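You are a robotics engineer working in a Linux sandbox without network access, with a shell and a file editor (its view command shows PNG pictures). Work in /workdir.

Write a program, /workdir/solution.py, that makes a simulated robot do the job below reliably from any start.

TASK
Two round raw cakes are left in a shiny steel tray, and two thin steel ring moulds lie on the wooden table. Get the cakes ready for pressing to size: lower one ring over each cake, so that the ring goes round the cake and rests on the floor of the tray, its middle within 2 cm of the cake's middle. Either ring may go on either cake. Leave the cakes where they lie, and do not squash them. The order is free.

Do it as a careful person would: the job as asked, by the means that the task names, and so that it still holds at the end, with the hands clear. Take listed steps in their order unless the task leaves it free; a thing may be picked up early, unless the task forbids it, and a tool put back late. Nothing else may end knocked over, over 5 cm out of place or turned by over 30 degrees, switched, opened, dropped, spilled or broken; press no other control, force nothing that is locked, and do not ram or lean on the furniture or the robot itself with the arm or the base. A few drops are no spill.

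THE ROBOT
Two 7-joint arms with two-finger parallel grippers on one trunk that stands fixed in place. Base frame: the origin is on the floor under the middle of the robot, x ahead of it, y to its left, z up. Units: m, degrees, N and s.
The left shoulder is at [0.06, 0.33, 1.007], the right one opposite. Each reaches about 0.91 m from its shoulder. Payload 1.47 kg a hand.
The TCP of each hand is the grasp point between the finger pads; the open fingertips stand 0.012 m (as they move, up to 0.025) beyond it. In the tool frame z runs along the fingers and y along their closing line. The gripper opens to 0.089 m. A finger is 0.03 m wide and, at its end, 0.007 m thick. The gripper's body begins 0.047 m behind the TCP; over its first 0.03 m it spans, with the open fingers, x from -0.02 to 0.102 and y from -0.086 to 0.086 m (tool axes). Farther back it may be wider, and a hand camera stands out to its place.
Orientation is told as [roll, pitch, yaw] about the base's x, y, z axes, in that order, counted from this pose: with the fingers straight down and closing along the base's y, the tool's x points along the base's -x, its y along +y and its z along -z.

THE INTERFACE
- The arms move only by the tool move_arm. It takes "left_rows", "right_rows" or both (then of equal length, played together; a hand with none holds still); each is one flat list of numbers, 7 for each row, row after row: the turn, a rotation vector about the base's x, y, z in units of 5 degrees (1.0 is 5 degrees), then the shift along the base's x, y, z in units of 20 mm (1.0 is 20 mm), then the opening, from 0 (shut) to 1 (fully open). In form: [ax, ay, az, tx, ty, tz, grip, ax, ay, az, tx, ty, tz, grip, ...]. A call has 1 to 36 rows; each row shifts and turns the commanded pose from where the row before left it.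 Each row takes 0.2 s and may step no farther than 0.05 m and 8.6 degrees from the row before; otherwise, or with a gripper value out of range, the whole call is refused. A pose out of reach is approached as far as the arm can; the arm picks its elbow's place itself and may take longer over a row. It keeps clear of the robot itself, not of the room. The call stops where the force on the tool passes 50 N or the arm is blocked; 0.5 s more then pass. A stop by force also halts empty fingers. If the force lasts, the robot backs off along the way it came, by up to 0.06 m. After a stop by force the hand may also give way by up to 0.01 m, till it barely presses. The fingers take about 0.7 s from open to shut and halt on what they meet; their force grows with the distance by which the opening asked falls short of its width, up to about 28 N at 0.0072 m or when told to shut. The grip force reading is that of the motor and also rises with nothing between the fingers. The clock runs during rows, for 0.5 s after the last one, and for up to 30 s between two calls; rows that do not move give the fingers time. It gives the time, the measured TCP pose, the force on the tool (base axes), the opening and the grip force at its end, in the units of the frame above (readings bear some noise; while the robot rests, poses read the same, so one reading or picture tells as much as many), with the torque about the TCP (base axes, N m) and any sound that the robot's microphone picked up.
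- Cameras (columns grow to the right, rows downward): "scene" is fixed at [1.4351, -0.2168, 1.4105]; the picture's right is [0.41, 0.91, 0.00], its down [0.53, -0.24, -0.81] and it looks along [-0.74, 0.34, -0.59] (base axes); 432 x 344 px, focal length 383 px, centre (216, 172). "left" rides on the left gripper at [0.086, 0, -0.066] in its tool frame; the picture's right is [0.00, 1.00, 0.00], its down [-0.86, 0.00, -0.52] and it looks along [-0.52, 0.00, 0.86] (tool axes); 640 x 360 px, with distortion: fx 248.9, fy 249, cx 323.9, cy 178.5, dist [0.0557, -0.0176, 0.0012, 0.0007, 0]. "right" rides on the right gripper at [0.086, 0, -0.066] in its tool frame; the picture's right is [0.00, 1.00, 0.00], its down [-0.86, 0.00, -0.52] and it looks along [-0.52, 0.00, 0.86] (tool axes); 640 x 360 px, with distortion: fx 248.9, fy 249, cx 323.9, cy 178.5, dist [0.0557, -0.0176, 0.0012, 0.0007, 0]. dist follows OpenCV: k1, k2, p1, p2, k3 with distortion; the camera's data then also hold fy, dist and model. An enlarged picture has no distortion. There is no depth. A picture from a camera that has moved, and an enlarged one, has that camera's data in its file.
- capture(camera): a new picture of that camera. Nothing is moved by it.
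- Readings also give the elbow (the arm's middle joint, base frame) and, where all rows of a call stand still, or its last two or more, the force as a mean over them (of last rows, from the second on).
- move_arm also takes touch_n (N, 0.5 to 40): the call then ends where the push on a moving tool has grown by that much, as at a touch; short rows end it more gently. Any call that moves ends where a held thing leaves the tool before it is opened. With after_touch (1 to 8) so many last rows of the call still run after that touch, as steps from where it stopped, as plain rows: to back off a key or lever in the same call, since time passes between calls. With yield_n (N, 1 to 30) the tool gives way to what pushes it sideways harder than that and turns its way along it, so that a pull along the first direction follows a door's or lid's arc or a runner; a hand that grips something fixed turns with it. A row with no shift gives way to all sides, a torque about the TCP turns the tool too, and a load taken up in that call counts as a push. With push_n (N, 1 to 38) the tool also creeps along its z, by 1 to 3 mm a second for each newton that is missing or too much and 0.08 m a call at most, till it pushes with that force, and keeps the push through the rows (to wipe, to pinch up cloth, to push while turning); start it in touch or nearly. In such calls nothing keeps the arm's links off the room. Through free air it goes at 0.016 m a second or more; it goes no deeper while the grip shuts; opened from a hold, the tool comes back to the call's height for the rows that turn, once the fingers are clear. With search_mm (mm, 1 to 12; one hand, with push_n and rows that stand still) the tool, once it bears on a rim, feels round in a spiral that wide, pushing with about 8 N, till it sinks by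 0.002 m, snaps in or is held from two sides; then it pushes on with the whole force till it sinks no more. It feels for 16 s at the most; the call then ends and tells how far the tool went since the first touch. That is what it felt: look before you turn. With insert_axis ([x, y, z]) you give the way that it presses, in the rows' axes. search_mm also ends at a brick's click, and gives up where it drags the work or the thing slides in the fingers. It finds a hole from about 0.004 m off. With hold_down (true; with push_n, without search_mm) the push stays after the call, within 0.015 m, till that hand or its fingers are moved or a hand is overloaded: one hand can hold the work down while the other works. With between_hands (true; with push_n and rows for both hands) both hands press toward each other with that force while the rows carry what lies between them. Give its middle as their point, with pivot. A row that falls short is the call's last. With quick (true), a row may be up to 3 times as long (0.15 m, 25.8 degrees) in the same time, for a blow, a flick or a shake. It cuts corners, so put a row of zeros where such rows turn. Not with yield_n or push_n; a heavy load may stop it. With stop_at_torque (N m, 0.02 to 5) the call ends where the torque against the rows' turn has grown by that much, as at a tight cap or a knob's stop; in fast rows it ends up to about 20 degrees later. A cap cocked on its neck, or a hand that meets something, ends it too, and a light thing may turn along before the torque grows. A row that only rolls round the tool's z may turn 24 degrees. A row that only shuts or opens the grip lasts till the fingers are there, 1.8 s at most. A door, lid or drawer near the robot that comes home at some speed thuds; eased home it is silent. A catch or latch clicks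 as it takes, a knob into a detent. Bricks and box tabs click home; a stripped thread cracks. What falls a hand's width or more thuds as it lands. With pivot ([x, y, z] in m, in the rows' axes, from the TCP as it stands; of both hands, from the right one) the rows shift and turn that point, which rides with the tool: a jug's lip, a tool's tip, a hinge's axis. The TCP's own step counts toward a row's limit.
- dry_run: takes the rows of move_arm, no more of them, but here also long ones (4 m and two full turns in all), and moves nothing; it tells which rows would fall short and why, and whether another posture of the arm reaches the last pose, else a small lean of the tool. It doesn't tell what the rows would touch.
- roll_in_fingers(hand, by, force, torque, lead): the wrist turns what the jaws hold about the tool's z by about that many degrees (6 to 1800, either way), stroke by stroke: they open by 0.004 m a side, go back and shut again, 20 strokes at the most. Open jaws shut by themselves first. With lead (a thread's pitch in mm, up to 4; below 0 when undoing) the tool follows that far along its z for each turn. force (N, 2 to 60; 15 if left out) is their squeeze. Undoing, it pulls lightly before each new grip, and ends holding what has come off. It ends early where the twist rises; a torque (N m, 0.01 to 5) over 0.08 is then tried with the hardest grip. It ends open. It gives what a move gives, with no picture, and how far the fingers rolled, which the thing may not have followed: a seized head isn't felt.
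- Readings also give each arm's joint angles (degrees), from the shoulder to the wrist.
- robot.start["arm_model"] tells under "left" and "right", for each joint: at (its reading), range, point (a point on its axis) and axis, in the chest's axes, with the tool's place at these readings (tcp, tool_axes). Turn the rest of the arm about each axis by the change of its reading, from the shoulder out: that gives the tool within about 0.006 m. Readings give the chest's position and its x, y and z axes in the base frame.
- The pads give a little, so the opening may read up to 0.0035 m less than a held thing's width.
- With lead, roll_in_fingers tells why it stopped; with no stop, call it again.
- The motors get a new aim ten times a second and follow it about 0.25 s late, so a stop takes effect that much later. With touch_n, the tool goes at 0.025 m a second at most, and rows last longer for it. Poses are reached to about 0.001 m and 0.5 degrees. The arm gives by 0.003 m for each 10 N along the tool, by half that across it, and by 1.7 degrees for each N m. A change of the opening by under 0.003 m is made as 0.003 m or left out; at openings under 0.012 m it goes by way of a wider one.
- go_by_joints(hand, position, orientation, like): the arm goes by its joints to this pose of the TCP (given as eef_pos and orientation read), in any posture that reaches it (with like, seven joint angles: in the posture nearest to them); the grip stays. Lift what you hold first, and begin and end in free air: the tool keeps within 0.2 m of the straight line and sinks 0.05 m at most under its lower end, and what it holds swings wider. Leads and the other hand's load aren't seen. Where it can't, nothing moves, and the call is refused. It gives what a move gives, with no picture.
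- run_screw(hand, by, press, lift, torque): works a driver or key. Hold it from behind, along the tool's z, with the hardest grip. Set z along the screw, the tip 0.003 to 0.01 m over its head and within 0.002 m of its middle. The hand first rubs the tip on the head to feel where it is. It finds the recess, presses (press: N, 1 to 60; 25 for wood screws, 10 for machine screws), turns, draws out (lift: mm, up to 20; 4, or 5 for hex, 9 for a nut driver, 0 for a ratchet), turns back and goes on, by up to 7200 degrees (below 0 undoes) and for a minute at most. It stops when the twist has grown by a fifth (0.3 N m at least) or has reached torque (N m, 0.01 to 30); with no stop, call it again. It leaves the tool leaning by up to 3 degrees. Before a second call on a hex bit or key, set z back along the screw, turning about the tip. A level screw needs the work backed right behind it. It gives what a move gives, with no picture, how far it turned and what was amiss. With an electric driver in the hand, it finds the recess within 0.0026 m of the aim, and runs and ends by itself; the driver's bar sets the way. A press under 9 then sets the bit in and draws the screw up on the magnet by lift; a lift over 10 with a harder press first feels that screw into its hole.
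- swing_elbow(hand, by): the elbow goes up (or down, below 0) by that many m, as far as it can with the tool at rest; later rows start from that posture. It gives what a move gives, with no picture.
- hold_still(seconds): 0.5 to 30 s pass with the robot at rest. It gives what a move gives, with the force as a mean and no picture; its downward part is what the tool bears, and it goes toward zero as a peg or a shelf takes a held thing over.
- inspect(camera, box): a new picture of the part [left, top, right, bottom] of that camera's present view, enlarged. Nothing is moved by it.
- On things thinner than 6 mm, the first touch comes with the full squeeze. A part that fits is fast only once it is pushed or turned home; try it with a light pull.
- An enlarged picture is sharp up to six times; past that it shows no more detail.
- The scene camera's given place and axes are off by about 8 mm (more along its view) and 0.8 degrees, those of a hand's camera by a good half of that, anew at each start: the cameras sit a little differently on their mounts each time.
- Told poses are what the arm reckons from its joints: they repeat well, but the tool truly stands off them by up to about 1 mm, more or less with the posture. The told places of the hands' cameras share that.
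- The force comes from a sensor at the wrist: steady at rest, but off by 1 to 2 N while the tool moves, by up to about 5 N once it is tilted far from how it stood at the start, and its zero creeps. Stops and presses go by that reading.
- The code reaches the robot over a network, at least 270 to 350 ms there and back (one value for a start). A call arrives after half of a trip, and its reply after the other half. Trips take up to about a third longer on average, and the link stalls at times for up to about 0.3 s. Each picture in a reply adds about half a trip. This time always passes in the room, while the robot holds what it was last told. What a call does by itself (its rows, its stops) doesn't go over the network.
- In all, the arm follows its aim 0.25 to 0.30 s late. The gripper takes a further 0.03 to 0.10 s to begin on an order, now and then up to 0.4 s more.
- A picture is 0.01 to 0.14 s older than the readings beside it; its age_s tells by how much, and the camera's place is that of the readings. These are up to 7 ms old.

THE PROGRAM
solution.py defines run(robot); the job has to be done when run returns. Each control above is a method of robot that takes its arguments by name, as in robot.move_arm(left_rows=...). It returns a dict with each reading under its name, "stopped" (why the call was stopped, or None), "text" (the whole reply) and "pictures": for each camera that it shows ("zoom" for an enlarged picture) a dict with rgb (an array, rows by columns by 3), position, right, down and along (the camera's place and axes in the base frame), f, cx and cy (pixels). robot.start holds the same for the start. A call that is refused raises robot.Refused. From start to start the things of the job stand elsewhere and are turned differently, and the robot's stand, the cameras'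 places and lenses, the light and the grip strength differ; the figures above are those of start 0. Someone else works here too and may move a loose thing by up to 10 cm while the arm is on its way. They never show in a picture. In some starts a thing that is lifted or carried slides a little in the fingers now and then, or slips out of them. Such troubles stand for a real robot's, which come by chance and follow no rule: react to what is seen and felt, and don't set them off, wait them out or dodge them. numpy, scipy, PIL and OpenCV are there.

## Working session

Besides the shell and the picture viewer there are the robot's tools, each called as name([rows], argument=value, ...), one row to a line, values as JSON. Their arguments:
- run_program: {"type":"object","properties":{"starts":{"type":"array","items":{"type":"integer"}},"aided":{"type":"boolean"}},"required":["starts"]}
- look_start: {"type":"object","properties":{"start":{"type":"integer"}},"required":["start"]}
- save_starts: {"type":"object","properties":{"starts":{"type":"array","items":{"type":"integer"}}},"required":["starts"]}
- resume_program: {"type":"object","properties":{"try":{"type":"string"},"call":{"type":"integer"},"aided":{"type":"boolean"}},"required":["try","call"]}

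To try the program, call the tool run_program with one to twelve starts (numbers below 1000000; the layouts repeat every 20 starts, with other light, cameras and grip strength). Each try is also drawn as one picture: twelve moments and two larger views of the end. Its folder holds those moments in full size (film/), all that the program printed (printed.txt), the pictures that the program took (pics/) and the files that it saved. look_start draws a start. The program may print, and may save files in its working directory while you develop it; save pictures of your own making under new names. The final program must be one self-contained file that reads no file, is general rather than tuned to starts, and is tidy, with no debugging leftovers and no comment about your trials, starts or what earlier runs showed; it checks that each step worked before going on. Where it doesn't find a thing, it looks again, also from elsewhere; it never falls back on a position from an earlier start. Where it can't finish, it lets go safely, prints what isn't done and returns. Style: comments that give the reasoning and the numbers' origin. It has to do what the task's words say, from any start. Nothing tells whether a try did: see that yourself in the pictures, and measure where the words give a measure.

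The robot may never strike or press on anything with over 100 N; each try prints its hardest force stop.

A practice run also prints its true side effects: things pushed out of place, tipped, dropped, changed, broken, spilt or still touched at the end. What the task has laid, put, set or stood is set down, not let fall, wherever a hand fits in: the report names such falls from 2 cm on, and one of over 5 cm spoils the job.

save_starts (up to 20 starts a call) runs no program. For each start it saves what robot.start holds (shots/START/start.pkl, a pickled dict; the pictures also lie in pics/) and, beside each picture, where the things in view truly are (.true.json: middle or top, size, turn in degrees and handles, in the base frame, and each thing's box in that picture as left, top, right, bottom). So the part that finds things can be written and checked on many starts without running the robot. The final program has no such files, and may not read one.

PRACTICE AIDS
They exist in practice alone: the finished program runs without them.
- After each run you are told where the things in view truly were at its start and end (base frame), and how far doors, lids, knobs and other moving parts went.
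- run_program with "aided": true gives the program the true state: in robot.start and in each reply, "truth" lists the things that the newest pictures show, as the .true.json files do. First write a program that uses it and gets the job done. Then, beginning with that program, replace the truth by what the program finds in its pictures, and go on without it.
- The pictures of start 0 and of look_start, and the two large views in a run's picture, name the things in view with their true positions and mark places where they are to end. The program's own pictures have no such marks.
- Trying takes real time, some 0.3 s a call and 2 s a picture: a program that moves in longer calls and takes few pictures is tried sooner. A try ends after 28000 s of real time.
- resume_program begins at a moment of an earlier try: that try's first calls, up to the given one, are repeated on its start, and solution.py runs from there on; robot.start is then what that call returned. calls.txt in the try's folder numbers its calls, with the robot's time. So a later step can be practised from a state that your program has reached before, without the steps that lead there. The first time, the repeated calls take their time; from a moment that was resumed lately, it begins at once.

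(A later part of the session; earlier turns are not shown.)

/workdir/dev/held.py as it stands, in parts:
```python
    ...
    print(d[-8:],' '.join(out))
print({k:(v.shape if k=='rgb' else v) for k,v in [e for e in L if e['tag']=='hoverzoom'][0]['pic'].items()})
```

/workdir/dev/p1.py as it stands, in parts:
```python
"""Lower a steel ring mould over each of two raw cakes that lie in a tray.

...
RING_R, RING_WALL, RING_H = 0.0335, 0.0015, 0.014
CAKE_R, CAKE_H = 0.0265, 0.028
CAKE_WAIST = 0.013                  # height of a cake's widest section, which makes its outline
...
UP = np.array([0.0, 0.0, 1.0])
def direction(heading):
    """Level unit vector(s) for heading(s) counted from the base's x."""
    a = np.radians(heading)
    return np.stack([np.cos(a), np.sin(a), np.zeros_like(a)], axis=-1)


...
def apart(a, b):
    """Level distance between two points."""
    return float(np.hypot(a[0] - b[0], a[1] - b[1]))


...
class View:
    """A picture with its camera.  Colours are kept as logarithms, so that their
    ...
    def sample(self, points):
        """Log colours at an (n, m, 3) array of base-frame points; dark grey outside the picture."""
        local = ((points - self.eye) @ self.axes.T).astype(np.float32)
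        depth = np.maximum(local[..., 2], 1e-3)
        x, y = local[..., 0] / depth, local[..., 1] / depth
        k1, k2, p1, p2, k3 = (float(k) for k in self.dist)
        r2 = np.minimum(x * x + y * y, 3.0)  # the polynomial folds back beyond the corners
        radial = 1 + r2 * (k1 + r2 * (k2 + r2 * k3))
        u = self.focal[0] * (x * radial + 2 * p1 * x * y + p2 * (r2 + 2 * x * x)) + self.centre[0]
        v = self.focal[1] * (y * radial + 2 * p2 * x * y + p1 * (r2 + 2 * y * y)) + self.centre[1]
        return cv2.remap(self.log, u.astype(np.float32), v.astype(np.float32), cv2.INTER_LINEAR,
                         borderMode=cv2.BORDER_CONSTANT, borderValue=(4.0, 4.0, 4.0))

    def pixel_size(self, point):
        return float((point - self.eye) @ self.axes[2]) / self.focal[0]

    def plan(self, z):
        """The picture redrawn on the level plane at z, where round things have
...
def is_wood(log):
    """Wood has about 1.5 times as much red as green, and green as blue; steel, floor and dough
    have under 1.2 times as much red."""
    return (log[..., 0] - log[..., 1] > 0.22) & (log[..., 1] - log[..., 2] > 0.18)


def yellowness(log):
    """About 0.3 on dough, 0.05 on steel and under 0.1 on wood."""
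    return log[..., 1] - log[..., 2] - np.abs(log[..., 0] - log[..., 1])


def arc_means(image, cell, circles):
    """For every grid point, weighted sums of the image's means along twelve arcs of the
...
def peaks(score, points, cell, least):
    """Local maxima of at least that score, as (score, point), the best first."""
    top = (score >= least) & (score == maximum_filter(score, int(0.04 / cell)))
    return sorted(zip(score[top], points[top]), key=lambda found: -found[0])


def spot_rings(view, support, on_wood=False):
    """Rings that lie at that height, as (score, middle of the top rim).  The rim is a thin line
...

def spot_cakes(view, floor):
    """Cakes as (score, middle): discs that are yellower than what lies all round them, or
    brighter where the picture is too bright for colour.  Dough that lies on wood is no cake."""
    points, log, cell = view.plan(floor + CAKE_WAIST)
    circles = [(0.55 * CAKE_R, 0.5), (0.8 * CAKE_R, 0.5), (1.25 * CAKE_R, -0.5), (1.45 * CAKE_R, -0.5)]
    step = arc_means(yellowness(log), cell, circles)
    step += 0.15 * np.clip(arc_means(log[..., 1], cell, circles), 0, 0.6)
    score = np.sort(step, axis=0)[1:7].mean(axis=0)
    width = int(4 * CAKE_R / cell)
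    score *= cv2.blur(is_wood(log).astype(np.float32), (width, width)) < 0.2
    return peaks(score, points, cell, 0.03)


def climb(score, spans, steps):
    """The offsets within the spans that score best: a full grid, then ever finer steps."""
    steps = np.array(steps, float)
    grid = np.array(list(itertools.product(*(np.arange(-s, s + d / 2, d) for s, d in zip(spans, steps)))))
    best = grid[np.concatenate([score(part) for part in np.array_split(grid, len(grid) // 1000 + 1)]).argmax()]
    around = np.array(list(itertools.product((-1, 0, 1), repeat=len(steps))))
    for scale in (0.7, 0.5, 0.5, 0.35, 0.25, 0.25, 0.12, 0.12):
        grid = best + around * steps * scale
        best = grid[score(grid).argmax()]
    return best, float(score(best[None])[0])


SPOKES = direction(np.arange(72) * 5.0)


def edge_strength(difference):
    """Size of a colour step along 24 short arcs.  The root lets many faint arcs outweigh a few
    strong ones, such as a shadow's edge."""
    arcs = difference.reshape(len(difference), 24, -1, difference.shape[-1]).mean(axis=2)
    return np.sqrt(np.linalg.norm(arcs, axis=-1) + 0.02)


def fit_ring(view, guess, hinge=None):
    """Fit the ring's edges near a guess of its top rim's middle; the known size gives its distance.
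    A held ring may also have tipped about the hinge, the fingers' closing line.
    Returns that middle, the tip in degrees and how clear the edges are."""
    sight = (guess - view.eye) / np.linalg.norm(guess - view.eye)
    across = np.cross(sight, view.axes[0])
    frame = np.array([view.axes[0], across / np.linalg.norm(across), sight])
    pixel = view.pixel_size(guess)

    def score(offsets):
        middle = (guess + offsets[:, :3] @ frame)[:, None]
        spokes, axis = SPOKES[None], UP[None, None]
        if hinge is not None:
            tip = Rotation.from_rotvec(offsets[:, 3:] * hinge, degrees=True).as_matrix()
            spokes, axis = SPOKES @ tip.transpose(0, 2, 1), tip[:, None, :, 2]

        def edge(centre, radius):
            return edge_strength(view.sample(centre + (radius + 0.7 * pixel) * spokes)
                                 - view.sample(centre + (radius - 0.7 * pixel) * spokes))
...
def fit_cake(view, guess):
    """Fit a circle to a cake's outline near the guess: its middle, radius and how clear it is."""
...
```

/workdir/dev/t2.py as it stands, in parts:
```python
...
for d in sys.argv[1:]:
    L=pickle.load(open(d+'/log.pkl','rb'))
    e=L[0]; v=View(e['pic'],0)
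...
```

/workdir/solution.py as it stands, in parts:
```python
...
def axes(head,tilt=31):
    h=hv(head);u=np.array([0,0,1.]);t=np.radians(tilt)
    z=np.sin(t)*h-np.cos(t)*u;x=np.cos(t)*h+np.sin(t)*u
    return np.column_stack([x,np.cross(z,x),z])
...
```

View /workdir/dev/a.png

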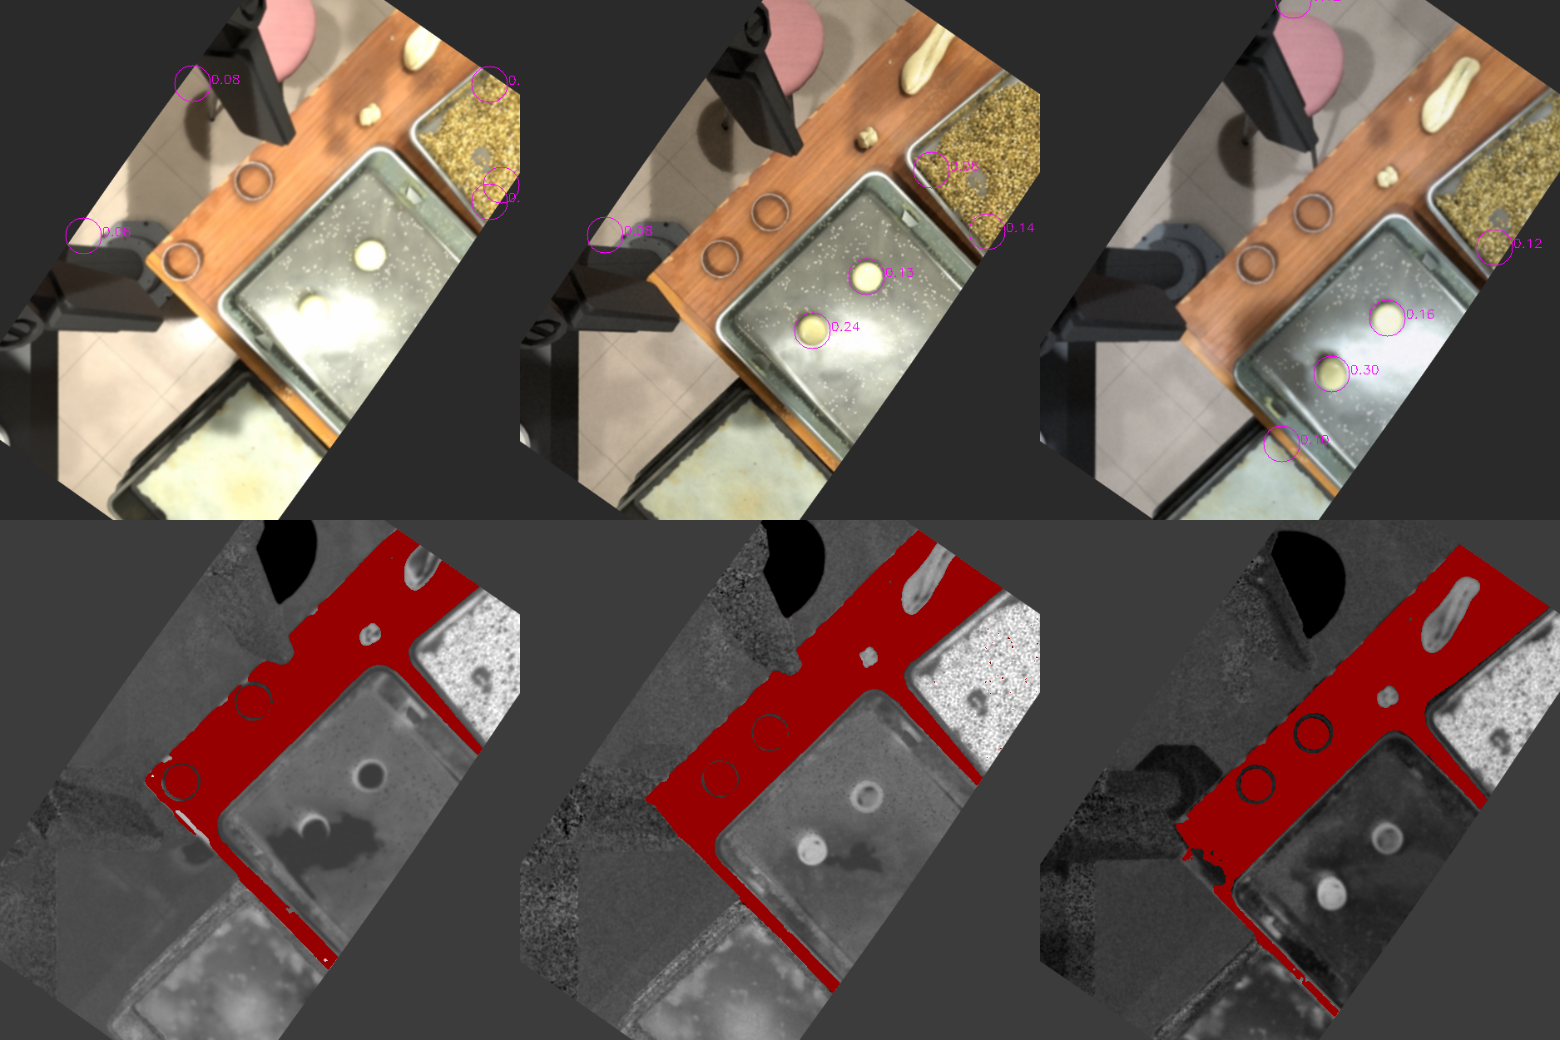

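```bash
cd /workdir; python3 - <<'E'
s=open('dev/p1.py').read()
a=s.index('def spot_cakes'); b=s.index('def climb')
s=s[:a]+'''def spot_cakes(view, floor):
    """Cakes as (score, middle): smooth discs that are yellower than what lies all round them,
    or brighter where the picture is too bright for colour.  Dough that lies on wood is no cake."""
    points, log, cell = view.plan(floor + CAKE_WAIST)
    circles = [(0.6 * CAKE_R, 0.5), (0.85 * CAKE_R, 0.5), (1.2 * CAKE_R, -0.5), (1.4 * CAKE_R, -0.5)]
    green = log[..., 1]
    brighter = np.minimum(0.4 * arc_means(green, cell, circles), 0.2) * (green > np.log(230))
    step = np.maximum(arc_means(yellowness(log), cell, circles), brighter)
    score = np.sort(step, axis=0)[1:7].mean(axis=0)
    disc, around = (int(CAKE_R / cell),) * 2, (int(2.6 * CAKE_R / cell),) * 2
    score *= cv2.blur(np.abs(green - cv2.medianBlur(green, 5)), disc) < 0.025
    score *= cv2.blur((is_wood(log) | (green == 0)).astype(np.float32), around) < 0.15
    return peaks(score, points, cell, 0.04)


'''+s[b:]
s=s.replace("borderMode=cv2.BORDER_CONSTANT, borderValue=(4.0, 4.0, 4.0))","borderMode=cv2.BORDER_CONSTANT)").replace("dark grey outside the picture","0 outside the picture")
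open('dev/p1.py','w').write(s)
E
cat > dev/t3.py <<'E'
import sys,pickle,time,numpy as np
sys.path.insert(0,'dev')
from p1 import *
np.set_printoptions(precision=1,suppress=True,linewidth=220)
def tr(e,n): return [np.array(t['centre']) for t in e['truth'] if t['name']==n]
def fmt(c,T):
    return ' '.join(('%.2f%s'%(s,'*' if any(apart(p,t)<0.02 for t in T) else '')) for s,p in c[:3])
for d in sys.argv[1:]:
    L=pickle.load(open(d+'/log.pkl','rb'))
    o=[]
    for e in L:
        if e['tag'] in('survey','cake','over','near','done') and len(o)<6:
            v=View(e['pic'],0); o.append(e['tag']+' '+fmt(spot_cakes(v,0.763),tr(e,'raw cake')))
    e=[e for e in L if e['tag']=='done'][-1]; v=View(e['pic'],0)
    print(d[-8:],' | '.join(o),'| ring',fmt(spot_rings(v,0.763),tr(e,'ring mould')))
E
python3 dev/t3.py runs/003_*
cat > dev/t4.py <<'E'
import sys,pickle,time,numpy as np
sys.path.insert(0,'dev')
from p1 import *
np.set_printoptions(precision=1,suppress=True,linewidth=220)
def near(e,n,p): return min([t for t in e['truth'] if t['name']==n],key=lambda t:np.linalg.norm(np.array(t['centre'])-p))
for d in sys.argv[1:]:
    L=pickle.load(open(d+'/log.pkl','rb'))
    print(d)
    def fr(e):
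        h=e['rot'][:,2].copy();h[2]=0;h/=np.linalg.norm(h); return np.array([h,np.cross(UP,h),UP])
    e=[e for e in L if e['tag']=='low'][-1]; v=View(e['pic'],0)
    T=np.array(near(e,'ring mould',e['pos'])['centre'])+0.007*UP
    g=min(spot_rings(v,0.76),key=lambda c:apart(c[1],T))[1]
    m,_,c=fit_ring(v,g); mount=e['rot'].T@(T-m); print('  mount',mount*1000)
    o=[]
    for e in L:
        if e['tag'] in ('survey','hoverzoom','overzoom'): continue
        v=View(e['pic'],e['rot']@mount); F=fr(e)
        if e['tag'] in('hover','low','done'):
            t=near(e,'ring mould',e['pos']); T=np.array(t['centre'])+0.007*UP
            if apart(T,e['pos'])>0.1: continue
            sp=spot_rings(v,T[2]-0.014)
            g=min(sp,key=lambda c:apart(c[1],T))[1]
            m,_,c=fit_ring(v,g); o.append('%s%s %.2f'%(e['tag'][:2],F@(m-T)*1000,c))
        if e['tag'] in('gripped','lifted','over','near','down') and e['w']>0.06:
            t=near(e,'ring mould',e['pos']); T=np.array(t['centre'])+0.007*UP
            m,tip,c=fit_ring(v,e['pos']-0.012*UP,e['rot'][:,1]); o.append('%s%s %.0f/%d %.2f'%(e['tag'][:3],F@(m-T)*1000,tip,t['tilt'],c))
        if e['tag'] in('cake','over','near','down','done') and e['w']>0.06:
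            T=np.array(near(e,'raw cake',e['pos'])['centre']); T[2]=0.776
            m,r,c=fit_cake(v,T+[0.002,-0.001,0]); o.append('C%s%s %.1f %.2f'%(e['tag'][:3],(F@(m-T)*1000)[:2],r*1000,c))
    import textwrap; print(textwrap.fill(' '.join(x.replace(' ','_') for x in o),230).replace('_',' '))
E
time python3 dev/t4.py runs/003_start{1,15,8,7}
```

```text
3_start1 survey 0.16* 0.14 0.10 | cake 0.21* 0.20* 0.07 | over 0.21* 0.21* 0.15 | near 0.24* 0.22* 0.12 | done 0.21* 0.19* 0.10 | cake 0.20* 0.19* 0.17 | ring 1.24*
_start11 survey 0.20* 0.20* 0.20* | cake 0.21* 0.20* 0.09 | over 0.21* 0.20* 0.19 | near 0.24* 0.21* 0.14 | done 0.21* 0.20* 0.10 | cake 0.20* 0.20* 0.20* | ring 1.41* 0.34*
_start14 survey 0.19* 0.16* 0.04 | cake 0.21* 0.21* 0.11 | over 0.20* 0.20* 0.18 | near 0.23* 0.21* 0.14 | done 0.21* 0.20* 0.07 | cake 0.21* 0.20* 0.14 | ring 1.57* 0.43*
_start15 survey 0.20* 0.20* 0.20* | cake 0.22* 0.21* 0.09 | over 0.21 0.20* 0.20* | near 0.22* 0.22* 0.13 | done 0.21* 0.20* 0.10 | cake 0.20* 0.20* 0.15 | ring 1.53*
_start18 survey 0.21* 0.20* 0.07 | cake 0.21* 0.21* 0.11 | over 0.21* 0.16 0.08 | near 0.22* 0.12 0.10 | done 0.21* 0.20* 0.09 | cake 0.19* 0.14* 0.14 | ring 1.52*
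3_start2 survey 0.21* 0.20* 0.20* | cake 0.22* 0.21* 0.12 | over 0.19* 0.13 0.11 | near 0.22* 0.12 0.11 | done 0.20* 0.16* 0.09 | cake 0.20* 0.13 0.13 | ring 0.96*
3_start3 survey 0.20* 0.20* 0.20* | cake 0.23* 0.22* 0.10 | over 0.25* 0.21* 0.19 | near 0.28* 0.24* 0.13 | done 0.23* 0.23* 0.14 | cake 0.21* 0.20* 0.20* | ring 0.60*
3_start5 survey 0.20* 0.20* 0.20* | cake 0.22* 0.22* 0.11 | over 0.24* 0.22* 0.16 | near 0.26* 0.24* 0.14 | done 0.25* 0.23* 0.08 | cake 0.20* 0.17* 0.16 | ring 1.18* 0.43*
3_start7 survey 0.20* 0.20* 0.20* | cake 0.21* 0.20* 0.09 | over 0.20* 0.20* 0.17 | near 0.23* 0.21* 0.13 | done 0.20* 0.18* 0.10 | cake 0.20* 0.20* 0.20* | ring 0.43*
3_start8 survey 0.26* 0.14* 0.07 | cake 0.25* 0.20* 0.08 | over 0.29* 0.21 0.18* | near 0.29* 0.20* 0.16 | done 0.29* 0.18* 0.08 | cake 0.25* 0.20* 0.11 | ring 1.14* 0.41*
runs/003_start1
  mount [-3.6 -1.3  0.5]
Ccak[0.3 0.5] 26.6 0.63 ho[-0.   0.4  0. ] 0.72 ho[0.6 0.1 0.4] 0.70 ho[-0.7 -0.6 -3.7] 0.73 lo[0.5 0.1 0.4] 0.69 gri[0.7 0.3 0.2] -0/0 0.66 lif[ 0.6  0.3 -0.2] -0/0 0.57 ove[0.7 0.2 0. ] -0/0 0.61 Cove[-0.3  0.3] 27.2 0.67
nea[ 0.5  0.3 -1.1] -1/0 0.60 Cnea[ 0.2 -0.7] 26.6 0.64 dow[ 0.6 -0.1 -1.3] -1/0 0.63 Cdow[-1.1 -0. ] 27.3 0.73 do[-1.  -0.1 -7.1] 0.77 Cdon[0.8 0.7] 31.6 0.81 Ccak[1.7 1.6] 26.2 0.61 ho[ 0.   0.  -0.1] 0.74 lo[-0.  0.  0.] 0.69
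gri[1.1 0.1 0.2] 0/0 0.66 lif[ 0.4  1.  -0.2] 0/0 0.58 ove[ 0.7 -0.   0.1] -0/0 0.57 Cove[1.7 1.3] 26.6 0.62 nea[ 0.1  0.5 -0.8] -0/1 0.59 Cnea[2.8 1.1] 26.4 0.63 dow[0.9 0.3 0.1] 2/0 0.62 Cdow[2.7 1.7] 27.5 0.73
do[-1.7 -0.2 -5.7] 0.72 Cdon[2.5 1.6] 27.7 0.75
runs/003_start15
  mount [-1.4  2.2  0.6]
Ccak[-0.1 -0.7] 26.4 0.64 ho[0.5 1.2 0.1] 0.82 ho[-0.3  0.4  0. ] 0.76 ho[-0.1  0.7 -0. ] 0.81 lo[-0.   0.1 -0.4] 0.70 gri[ 0.3  0.7 -0.6] -1/0 0.69 lif[-0.   0.2  0.4] 0/0 0.59 ove[ 0.   0.4 -0.4] -0/0 0.54
Cove[-0.9  0.2] 27.2 0.68 nea[0.6 0.3 0.2] -1/0 0.55 Cnea[-0.5  1. ] 26.5 0.70 dow[ 0.7 -0.2 -1. ] -1/0 0.60 Cdow[-2.  -1.3] 28.2 0.70 do[0.4 0.3 0.8] 0.73 Cdon[-1.6 -1. ] 27.9 0.74 Ccak[1.1 2.1] 26.2 0.64 ho[-0.3  0.2 -0. ] 0.80
lo[-0.1 -0.  -0.1] 0.70 gri[ 0.1 -0.5 -0.6] -1/0 0.67 lif[ 0.4  0.4 -0.6] 0/1 0.58 ove[ 0.3  0.2 -0. ] -1/1 0.62 Cove[0.8 1.5] 26.6 0.65 nea[ 0.3  0.7 -0. ] -1/1 0.64 Cnea[2.2 1.9] 26.6 0.62 dow[ 0.5  0.2 -1.5] -2/0 0.64
Cdow[0.8 1.7] 26.6 0.72 do[-0.8 -0.5 -5.8] 0.80 Cdon[2.4 2.4] 28.5 0.72
runs/003_start8
  mount [-0.4  4.9  3.1]
Ccak[ 0.7 -0. ] 26.6 0.69 ho[ 0.1  0.1 -0. ] 0.69 ho[-1.3  0.3 -4.3] 0.66 ho[-0.2  0.4  0. ] 0.72 lo[-0.6  0.5  0.7] 0.73 gri[ 0.  -0.2  0.6] 0/0 0.67 lif[ 0.   0.6 -0.5] 0/0 0.61 ove[-0.6  0.1 -0.1] 3/3 0.50
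Cove[ 0.1 -0.3] 27.3 0.73 nea[-0.5  0.5 -1.3] -12/3 0.47 Cnea[-0.8  0.8] 26.3 0.70 dow[0.1 0.5 2. ] -4/0 0.64 Cdow[-0.8 -0.1] 27.4 0.77 do[ -1.2   0.  -11.9] 0.71 Cdon[ 1.6 -0.1] 28.4 0.80 Ccak[2.  1.8] 26.3 0.67
ho[ 0.2 -0.1  0. ] 0.71 lo[0. 0. 0.] 0.68 gri[-0.2  0.   0.1] 0/0 0.65 lif[ 0.1  0.2 -0.2] -0/1 0.50 ove[0.4 0.3 1.9] 1/0 0.54 Cove[1.5 1.5] 26.8 0.72 nea[0.7 0.3 0.6] 1/1 0.54 Cnea[1.8 0.6] 26.3 0.68 dow[ 0.3 -0.3 -1.8] -2/0 0.57
Cdow[1.1 1.5] 26.7 0.75 do[-0.7  0.4 -7.2] 0.72 Cdon[2.9 1.7] 27.9 0.75
runs/003_start7
  mount [-5.5  0.5  6.7]
Ccak[-0.2  1.4] 26.6 0.66 ho[-0.3  0.8  0.6] 0.76 ho[-0.1  0.7  0.6] 0.72 ho[-0.4  0.5  0.7] 0.77 lo[-0.7 -0.   0.3] 0.68 gri[-1.2 -0.3  0.5] 0/0 0.66 lif[-1.1 -0.6  2.8] 1/1 0.60 ove[-0.9  0.5  0.2] 1/0 0.62
Cove[-1.   0.8] 27.4 0.70 nea[-2.4  0.2  1.8] 4/0 0.58 Cnea[-0.5  0.2] 26.9 0.66 dow[-0.5 -0.1 -0.8] -10/0 0.63 Cdow[-2.4  0.3] 27.6 0.71 do[-0.1  0.3  1. ] 0.73 Cdon[-0.6  0.8] 27.5 0.71 Ccak[1.4 1.8] 26.3 0.63
ho[0.6 0.5 0.4] 0.76 lo[0. 0. 0.] 0.67 gri[ 0.  -0.3  0.2] -0/0 0.66 lif[-0.2 -0.5  0.3] -5/0 0.57 ove[-0.6  0.   0.4] 0/0 0.60 Cove[1.1 1. ] 26.7 0.64 nea[-0.9 -0.1  0.4] 0/0 0.59 Cnea[0.8 0.6] 26.4 0.60
dow[-0.7 -0.  -0.6] -5/0 0.59 Cdow[-0.2  0.6] 26.9 0.68 do[-0.5  0.1 -3.8] 0.77 Cdon[3.4 1.8] 29.8 0.71
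real	0m11.912s
user	0m11.911s
sys	0m0.256s
```

```bash
cd /workdir; python3 - <<'E'
s=open('dev/p1.py').read()
a=s.index('def climb')
s=s[:a]+'''def climb(score, spans, steps):
    """The offsets within the spans that score best, and that score.  The six best
    points of a coarse grid are each followed uphill in ever finer steps."""
    steps = np.array(steps, float)
    grid = np.array(list(itertools.product(*(np.arange(-s, s + d / 2, d) for s, d in zip(spans, steps)))))
    coarse = np.concatenate([score(part) for part in np.array_split(grid, len(grid) // 1000 + 1)])
    best = grid[np.argsort(coarse)[-6:]]
    around = np.array(list(itertools.product((-1, 0, 1), repeat=len(steps)))) * steps
    for scale in (0.5, 0.5, 0.5, 0.25, 0.25, 0.25, 0.12, 0.12):
        tries = best[:, None] + around * scale
        scores = score(tries.reshape(-1, len(steps))).reshape(len(best), -1)
        best = tries[np.arange(len(best)), scores.argmax(axis=1)]
    return best[scores.max(axis=1).argmax()], float(scores.max())


SPOKES = direction(np.arange(72) * 5.0)


def along_arcs(values):
    """Means over 24 short arcs of values that were taken along the spokes."""
    return values.reshape(len(values), 24, 3, *values.shape[2:]).mean(axis=2)


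def edge_strength(one_side, other_side):
    """Size of a colour step on each arc, in plain grey levels, since logarithms would draw a
    blurred edge to its dark side.  The root lets many faint arcs outweigh a few strong ones."""
    step = along_arcs(np.exp(one_side) - np.exp(other_side)) / 100
    return np.sqrt(np.linalg.norm(step, axis=-1) + 0.02)


def fit_ring(view, guess, hinge=None):
    """Fit a ring near a guess of its top rim's middle; its known size gives its distance.
    A held ring may also have tipped about the hinge, the fingers' closing line.
    Returns that middle, the tip in degrees and how clear the edges are."""
    sight = (guess - view.eye) / np.linalg.norm(guess - view.eye)
    across = np.cross(sight, view.axes[0])
    frame = np.array([view.axes[0], across / np.linalg.norm(across), sight])
    pixel = view.pixel_size(guess)

    def score(offsets):
        middle = (guess + offsets[:, :3] @ frame)[:, None]
        spokes, axis, doubt = SPOKES[None], UP, 0
        if hinge is not None:
            tip = Rotation.from_rotvec(offsets[:, 3:] * hinge, degrees=True).as_matrix()
            spokes, axis = SPOKES @ tip.transpose(0, 2, 1), tip[:, None, :, 2]
            doubt = 0.001 * np.abs(offsets[:, 3])  # where the edges are faint, level is likeliest

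        def circle(centre, radius):
            return view.sample(centre + radius * spokes)

        def edge(centre, radius):
            return edge_strength(circle(centre, radius + 0.7 * pixel), circle(centre, radius - 0.7 * pixel))

        rim = edge(middle, RING_R).mean(axis=1) + edge(middle, RING_R - RING_WALL).mean(axis=1)
        # The rim is mostly brighter than both its sides, which tells its two edges apart.
        mid, side = RING_R - RING_WALL / 2, RING_WALL / 2 + 1.5 * pixel
        on, inside, outside = (along_arcs(circle(middle, mid + d)[..., 2]) for d in (0, -side, side))
        line = np.sqrt(np.maximum(on - np.maximum(inside, outside), 0) + 0.02).mean(axis=1)
        # The lower edge shows only where the camera looks at the wall's inside.
        foot = middle - RING_H * axis
        shown = along_arcs(((foot + RING_R * spokes - view.eye) * spokes).sum(axis=-1)) > 0.015
        lower = (edge(foot, RING_R - RING_WALL) * shown).sum(axis=1) / np.maximum(shown.sum(axis=1), 1)
        return (rim + line + 0.5 * lower) / 3.5 - doubt

    if hinge is None:
        best, clear = climb(score, (0.002, 0.002, 0.024), (0.0007, 0.0007, 0.003))
        return guess + best @ frame, 0.0, clear
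    best, clear = climb(score, (0.0014, 0.007, 0.012, 15), (0.0007, 0.0007, 0.002, 3))
    return guess + best[:3] @ frame, float(best[3]), clear


def fit_cake(view, guess):
    """Fit a circle to a cake's outline near the guess.  Returns its middle, its radius
    and the share of the outline along which it is yellower than what lies outside."""
    def sides(offsets, gap):
        middle, radius = (guess + offsets * [1, 1, 0])[:, None], CAKE_R + offsets[:, 2, None, None]
        inside, outside = (view.sample(middle + (radius + d) * SPOKES) for d in (-gap, gap))
        return inside, outside, along_arcs(yellowness(inside) - yellowness(outside))

    def score(offsets):
        # A hand-made cake is out of round by about 1 mm, so the step is taken across that much.
        inside, outside, yellower = sides(offsets, 0.001)
        return (np.sqrt(np.maximum(yellower, 0) + 0.01) + 0.3 * edge_strength(inside, outside)).mean(axis=1)

    best, _ = climb(score, (0.006, 0.006, 0.003), (0.001, 0.001, 0.001))
    share = float((sides(best[None], 0.002)[2] > 0.06).mean())
    return guess + best * [1, 1, 0], CAKE_R + best[2], share
'''
s=s.replace("np.minimum(0.4 * arc_means(green, cell, circles), 0.2) * (green > np.log(230))","0.2 * np.tanh(2 * arc_means(green, cell, circles)) * (green > np.log(230))")
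open('dev/p1.py','w').write(s)
E
cat > dev/t5.py <<'E'
import sys,pickle,time,numpy as np,collections
sys.path.insert(0,'dev')
from p1 import *
np.set_printoptions(precision=2,suppress=True,linewidth=220)
def near(e,n,p): return min([t for t in e['truth'] if t['name']==n],key=lambda t:np.linalg.norm(np.array(t['centre'])-p))
R=collections.defaultdict(list); rng=np.random.default_rng(0); tt=0
for d in sys.argv[1:]:
    L=pickle.load(open(d+'/log.pkl','rb'))
    def fr(e):
        h=e['rot'][:,2].copy();h[2]=0;h/=np.linalg.norm(h); return np.array([h,np.cross(UP,h),UP])
    ms=[]
    for e in [e for e in L if e['tag']=='low']:
        v=View(e['pic'],0); T=np.array(near(e,'ring mould',e['pos'])['centre'])+0.007*UP
        if apart(T,e['pos'])>0.02: continue
        g=min(spot_rings(v,0.76),key=lambda c:apart(c[1],T))[1]
        m,_,c=fit_ring(v,g); ms.append(e['rot'].T@(T-m))
    mount=np.mean(ms,0)
    for e in L:
        if e['tag'] in ('survey','hoverzoom','overzoom'): continue
        v=View(e['pic'],e['rot']@mount); F=fr(e); tag=e['tag']
        if tag in('hover','low','done'):
            t=near(e,'ring mould',e['pos']); T=np.array(t['centre'])+0.007*UP
            if apart(T,e['pos'])>0.1: continue
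            sp=spot_rings(v,T[2]-0.014+rng.uniform(-.002,.002))
            s,g=min(sp,key=lambda c:apart(c[1],T))
            m,_,c=fit_ring(v,g); R[tag].append([*(F@(m-T)*1000),c,s])
            R['noring'].append([fit_ring(v,T+F[0]*0.05-F[1]*0.06)[2]])
        if tag in('gripped','lifted','over','near','down') and e['w']>0.06:
            t=near(e,'ring mould',e['pos']); T=np.array(t['centre'])+0.007*UP
            t0=time.time(); m,tip,c=fit_ring(v,e['pos']-0.014*UP+rng.normal(0,.0004,3),e['rot'][:,1]); tt=time.time()-t0; R[tag].append([*(F@(m-T)*1000),c,abs(tip)-t['tilt']])
        if tag in('cake','over','near','down','done') and e['w']>0.06:
            T=np.array(near(e,'raw cake',e['pos'])['centre'])
            if T[2]<0.7745: continue
            if T[2]<0.776: T+=[0.001,0.002,0]
            T[2]=0.776
            m,r,c=fit_cake(v,T+[0.002,-0.001,0]); R['C'+tag].append([*(F@(m-T)*1000)[:2],r*1000,c])
            for s,p in spot_cakes(v,0.763)[:5]:
                if min(apart(p,t['centre']) for t in e['truth'] if t['name']=='raw cake')>0.03:
                    m,r,c=fit_cake(v,p); R['false'].append([s,r*1000,c])
                    if c>0.6: print('false',d,tag,np.round(p,3),s,r,c)
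for k,v in R.items():
    v=np.array(v); print(k,len(v),'mean',v.mean(0),'sd',v.std(0),'min',v.min(0),'max',v.max(0))
print(tt)
E
time python3 dev/t5.py runs/003_*
```

```text
false runs/003_start1 over [0.64 0.14 0.78] 0.13201681 0.021379999999999996 0.75
false runs/003_start1 near [0.64 0.13 0.78] 0.119543225 0.021009999999999997 0.7083333333333334
false runs/003_start11 cake [0.56 0.13 0.78] 0.08173183 0.022 0.6666666666666666
false runs/003_start11 over [0.57 0.14 0.78] 0.18780176 0.02175 0.875
false runs/003_start11 near [0.57 0.13 0.78] 0.1402912 0.0235 0.625
false runs/003_start14 cake [0.59 0.24 0.78] 0.081998646 0.02212 0.625
false runs/003_start14 over [0.6  0.24 0.78] 0.17350602 0.021379999999999996 0.8333333333333334
false runs/003_start14 near [0.6  0.23 0.78] 0.13958211 0.022619999999999998 0.6666666666666666
false runs/003_start15 over [0.56 0.21 0.78] 0.20687206 0.02212 0.75
false runs/003_start2 over [ 0.87 -0.1   0.78] 0.10474867 0.02387 0.625
false runs/003_start3 over [0.57 0.14 0.78] 0.18728994 0.0215 0.75Traceback (most recent call last):
  File "/workdir/dev/t5.py", line 15, in <module>
    g=min(spot_rings(v,0.76),key=lambda c:apart(c[1],T))[1]
      ~~~^^^^^^^^^^^^^^^^^^^^^^^^^^^^^^^^^^^^^^^^^^^^^^^
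ValueError: min() iterable argument is empty

real	0m59.889s
user	0m59.473s
sys	0m0.771s
```

```bash
cd /workdir; sed -i 's/g=min(spot_rings(v,0.76),key=lambda c:apart(c\[1\],T))\[1\]/g=max([c for z in np.arange(0.745,0.776,0.005) for c in spot_rings(v,z) if apart(c[1],T)<0.02],key=lambda c:c[0])[1]/; s/if c>0.6: print/if c>0.6 and r>0.0235: print/; s/mount=np.mean(ms,0)/mount=np.mean(ms,0); print(d[-8:],mount*1000)/' dev/t5.py; time python3 dev/t5.py runs/003_*
```

```text
3_start1 [-3.98 -1.1   0.54]
_start11 [1.92 0.85 1.5 ]
_start14 [-2.67  4.03 -1.37]
_start15 [-1.32  2.36  0.51]
_start18 [ 1.87  3.41 -3.72]
3_start2 [-5.32 -4.26  0.54]
3_start3 [-2.03 -1.45  3.7 ]
3_start5 [ 4.75  3.32 -3.06]
3_start7 [-5.49  0.58  7.15]
3_start8 [-0.35  5.05  3.06]
Ccake 20 mean [-0.3   0.15 26.21  1.  ] sd [0.6  0.56 0.19 0.  ] min [-1.32 -0.9  26.    1.  ] max [ 0.8   1.45 26.62  1.  ]
false 284 mean [ 0.1  24.5   0.14] sd [0.03 2.42 0.21] min [ 0.04 21.01  0.  ] max [ 0.21 31.    0.92]
hover 40 mean [0.04 0.32 0.52 0.82 2.13] sd [0.44 0.4  0.22 0.05 0.2 ] min [-0.78 -0.68 -0.11  0.73  1.77] max [1.29 1.13 1.05 0.93 2.56]
noring 78 mean [0.24] sd [0.03] min [0.19] max [0.32]
low 20 mean [-0.05 -0.01  0.01  0.69  1.72] sd [0.28 0.22 0.2  0.07 0.33] min [-0.64 -0.71 -0.34  0.61  1.39] max [0.44 0.37 0.37 0.9  2.65]
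gripped 20 mean [ 0.06  0.09 -0.52  0.59  1.06] sd [0.39 0.44 0.24 0.03 0.3 ] min [-0.81 -0.75 -1.    0.54  0.39] max [0.89 0.8  0.07 0.67 1.5 ]
lifted 18 mean [ 0.08  0.11 -0.4   0.54  0.06] sd [0.32 0.55 0.35 0.03 0.63] min [-0.77 -1.08 -0.93  0.49 -1.  ] max [0.61 0.91 0.3  0.59 0.78]
over 18 mean [ 0.1   0.07 -0.03  0.54  0.14] sd [0.33 0.36 0.34 0.06 0.51] min [-0.56 -0.76 -0.57  0.4  -1.28] max [0.59 0.76 0.76 0.64 0.75]
Cover 18 mean [-0.67 -0.07 26.85  1.  ] sd [0.33 0.36 0.28 0.  ] min [-1.17 -0.71 26.5   1.  ] max [ 0.06  0.9  27.25  1.  ]
near 18 mean [ 0.08  0.11 -0.11  0.53  0.11] sd [0.39 0.41 0.38 0.07 0.63] min [-0.42 -0.69 -0.96  0.4  -1.  ] max [0.76 0.85 0.49 0.62 1.14]
Cnear 18 mean [-0.3  -0.14 26.4   1.  ] sd [0.58 0.71 0.41 0.  ] min [-1.73 -1.38 25.62  1.  ] max [ 0.91  0.92 27.12  1.  ]
down 18 mean [ 0.09 -0.05 -0.85  0.53  1.53] sd [0.43 0.28 0.32 0.04 1.39] min [-0.61 -0.41 -1.32  0.46 -0.64] max [ 0.86  0.51 -0.13  0.61  6.  ]
Cdown 18 mean [-1.   -0.09 26.98  0.79] sd [1.74 0.63 0.93 0.08] min [-5.02 -1.28 25.88  0.62] max [ 1.61  1.52 29.25  0.96]
done 18 mean [0.14 0.16 0.78 0.68 1.59] sd [0.59 0.35 1.05 0.06 0.16] min [-1.16 -0.47 -2.51  0.58  1.3 ] max [1.02 0.86 1.58 0.78 1.86]
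Cdone 18 mean [-0.47  0.61 28.3   0.88] sd [1.73 1.27 0.68 0.08] min [-3.46 -2.01 27.    0.75] max [ 1.93  2.64 29.38  1.  ]
0.4669322967529297
real	1m36.113s
user	1m35.383s
sys	0m1.281s
```

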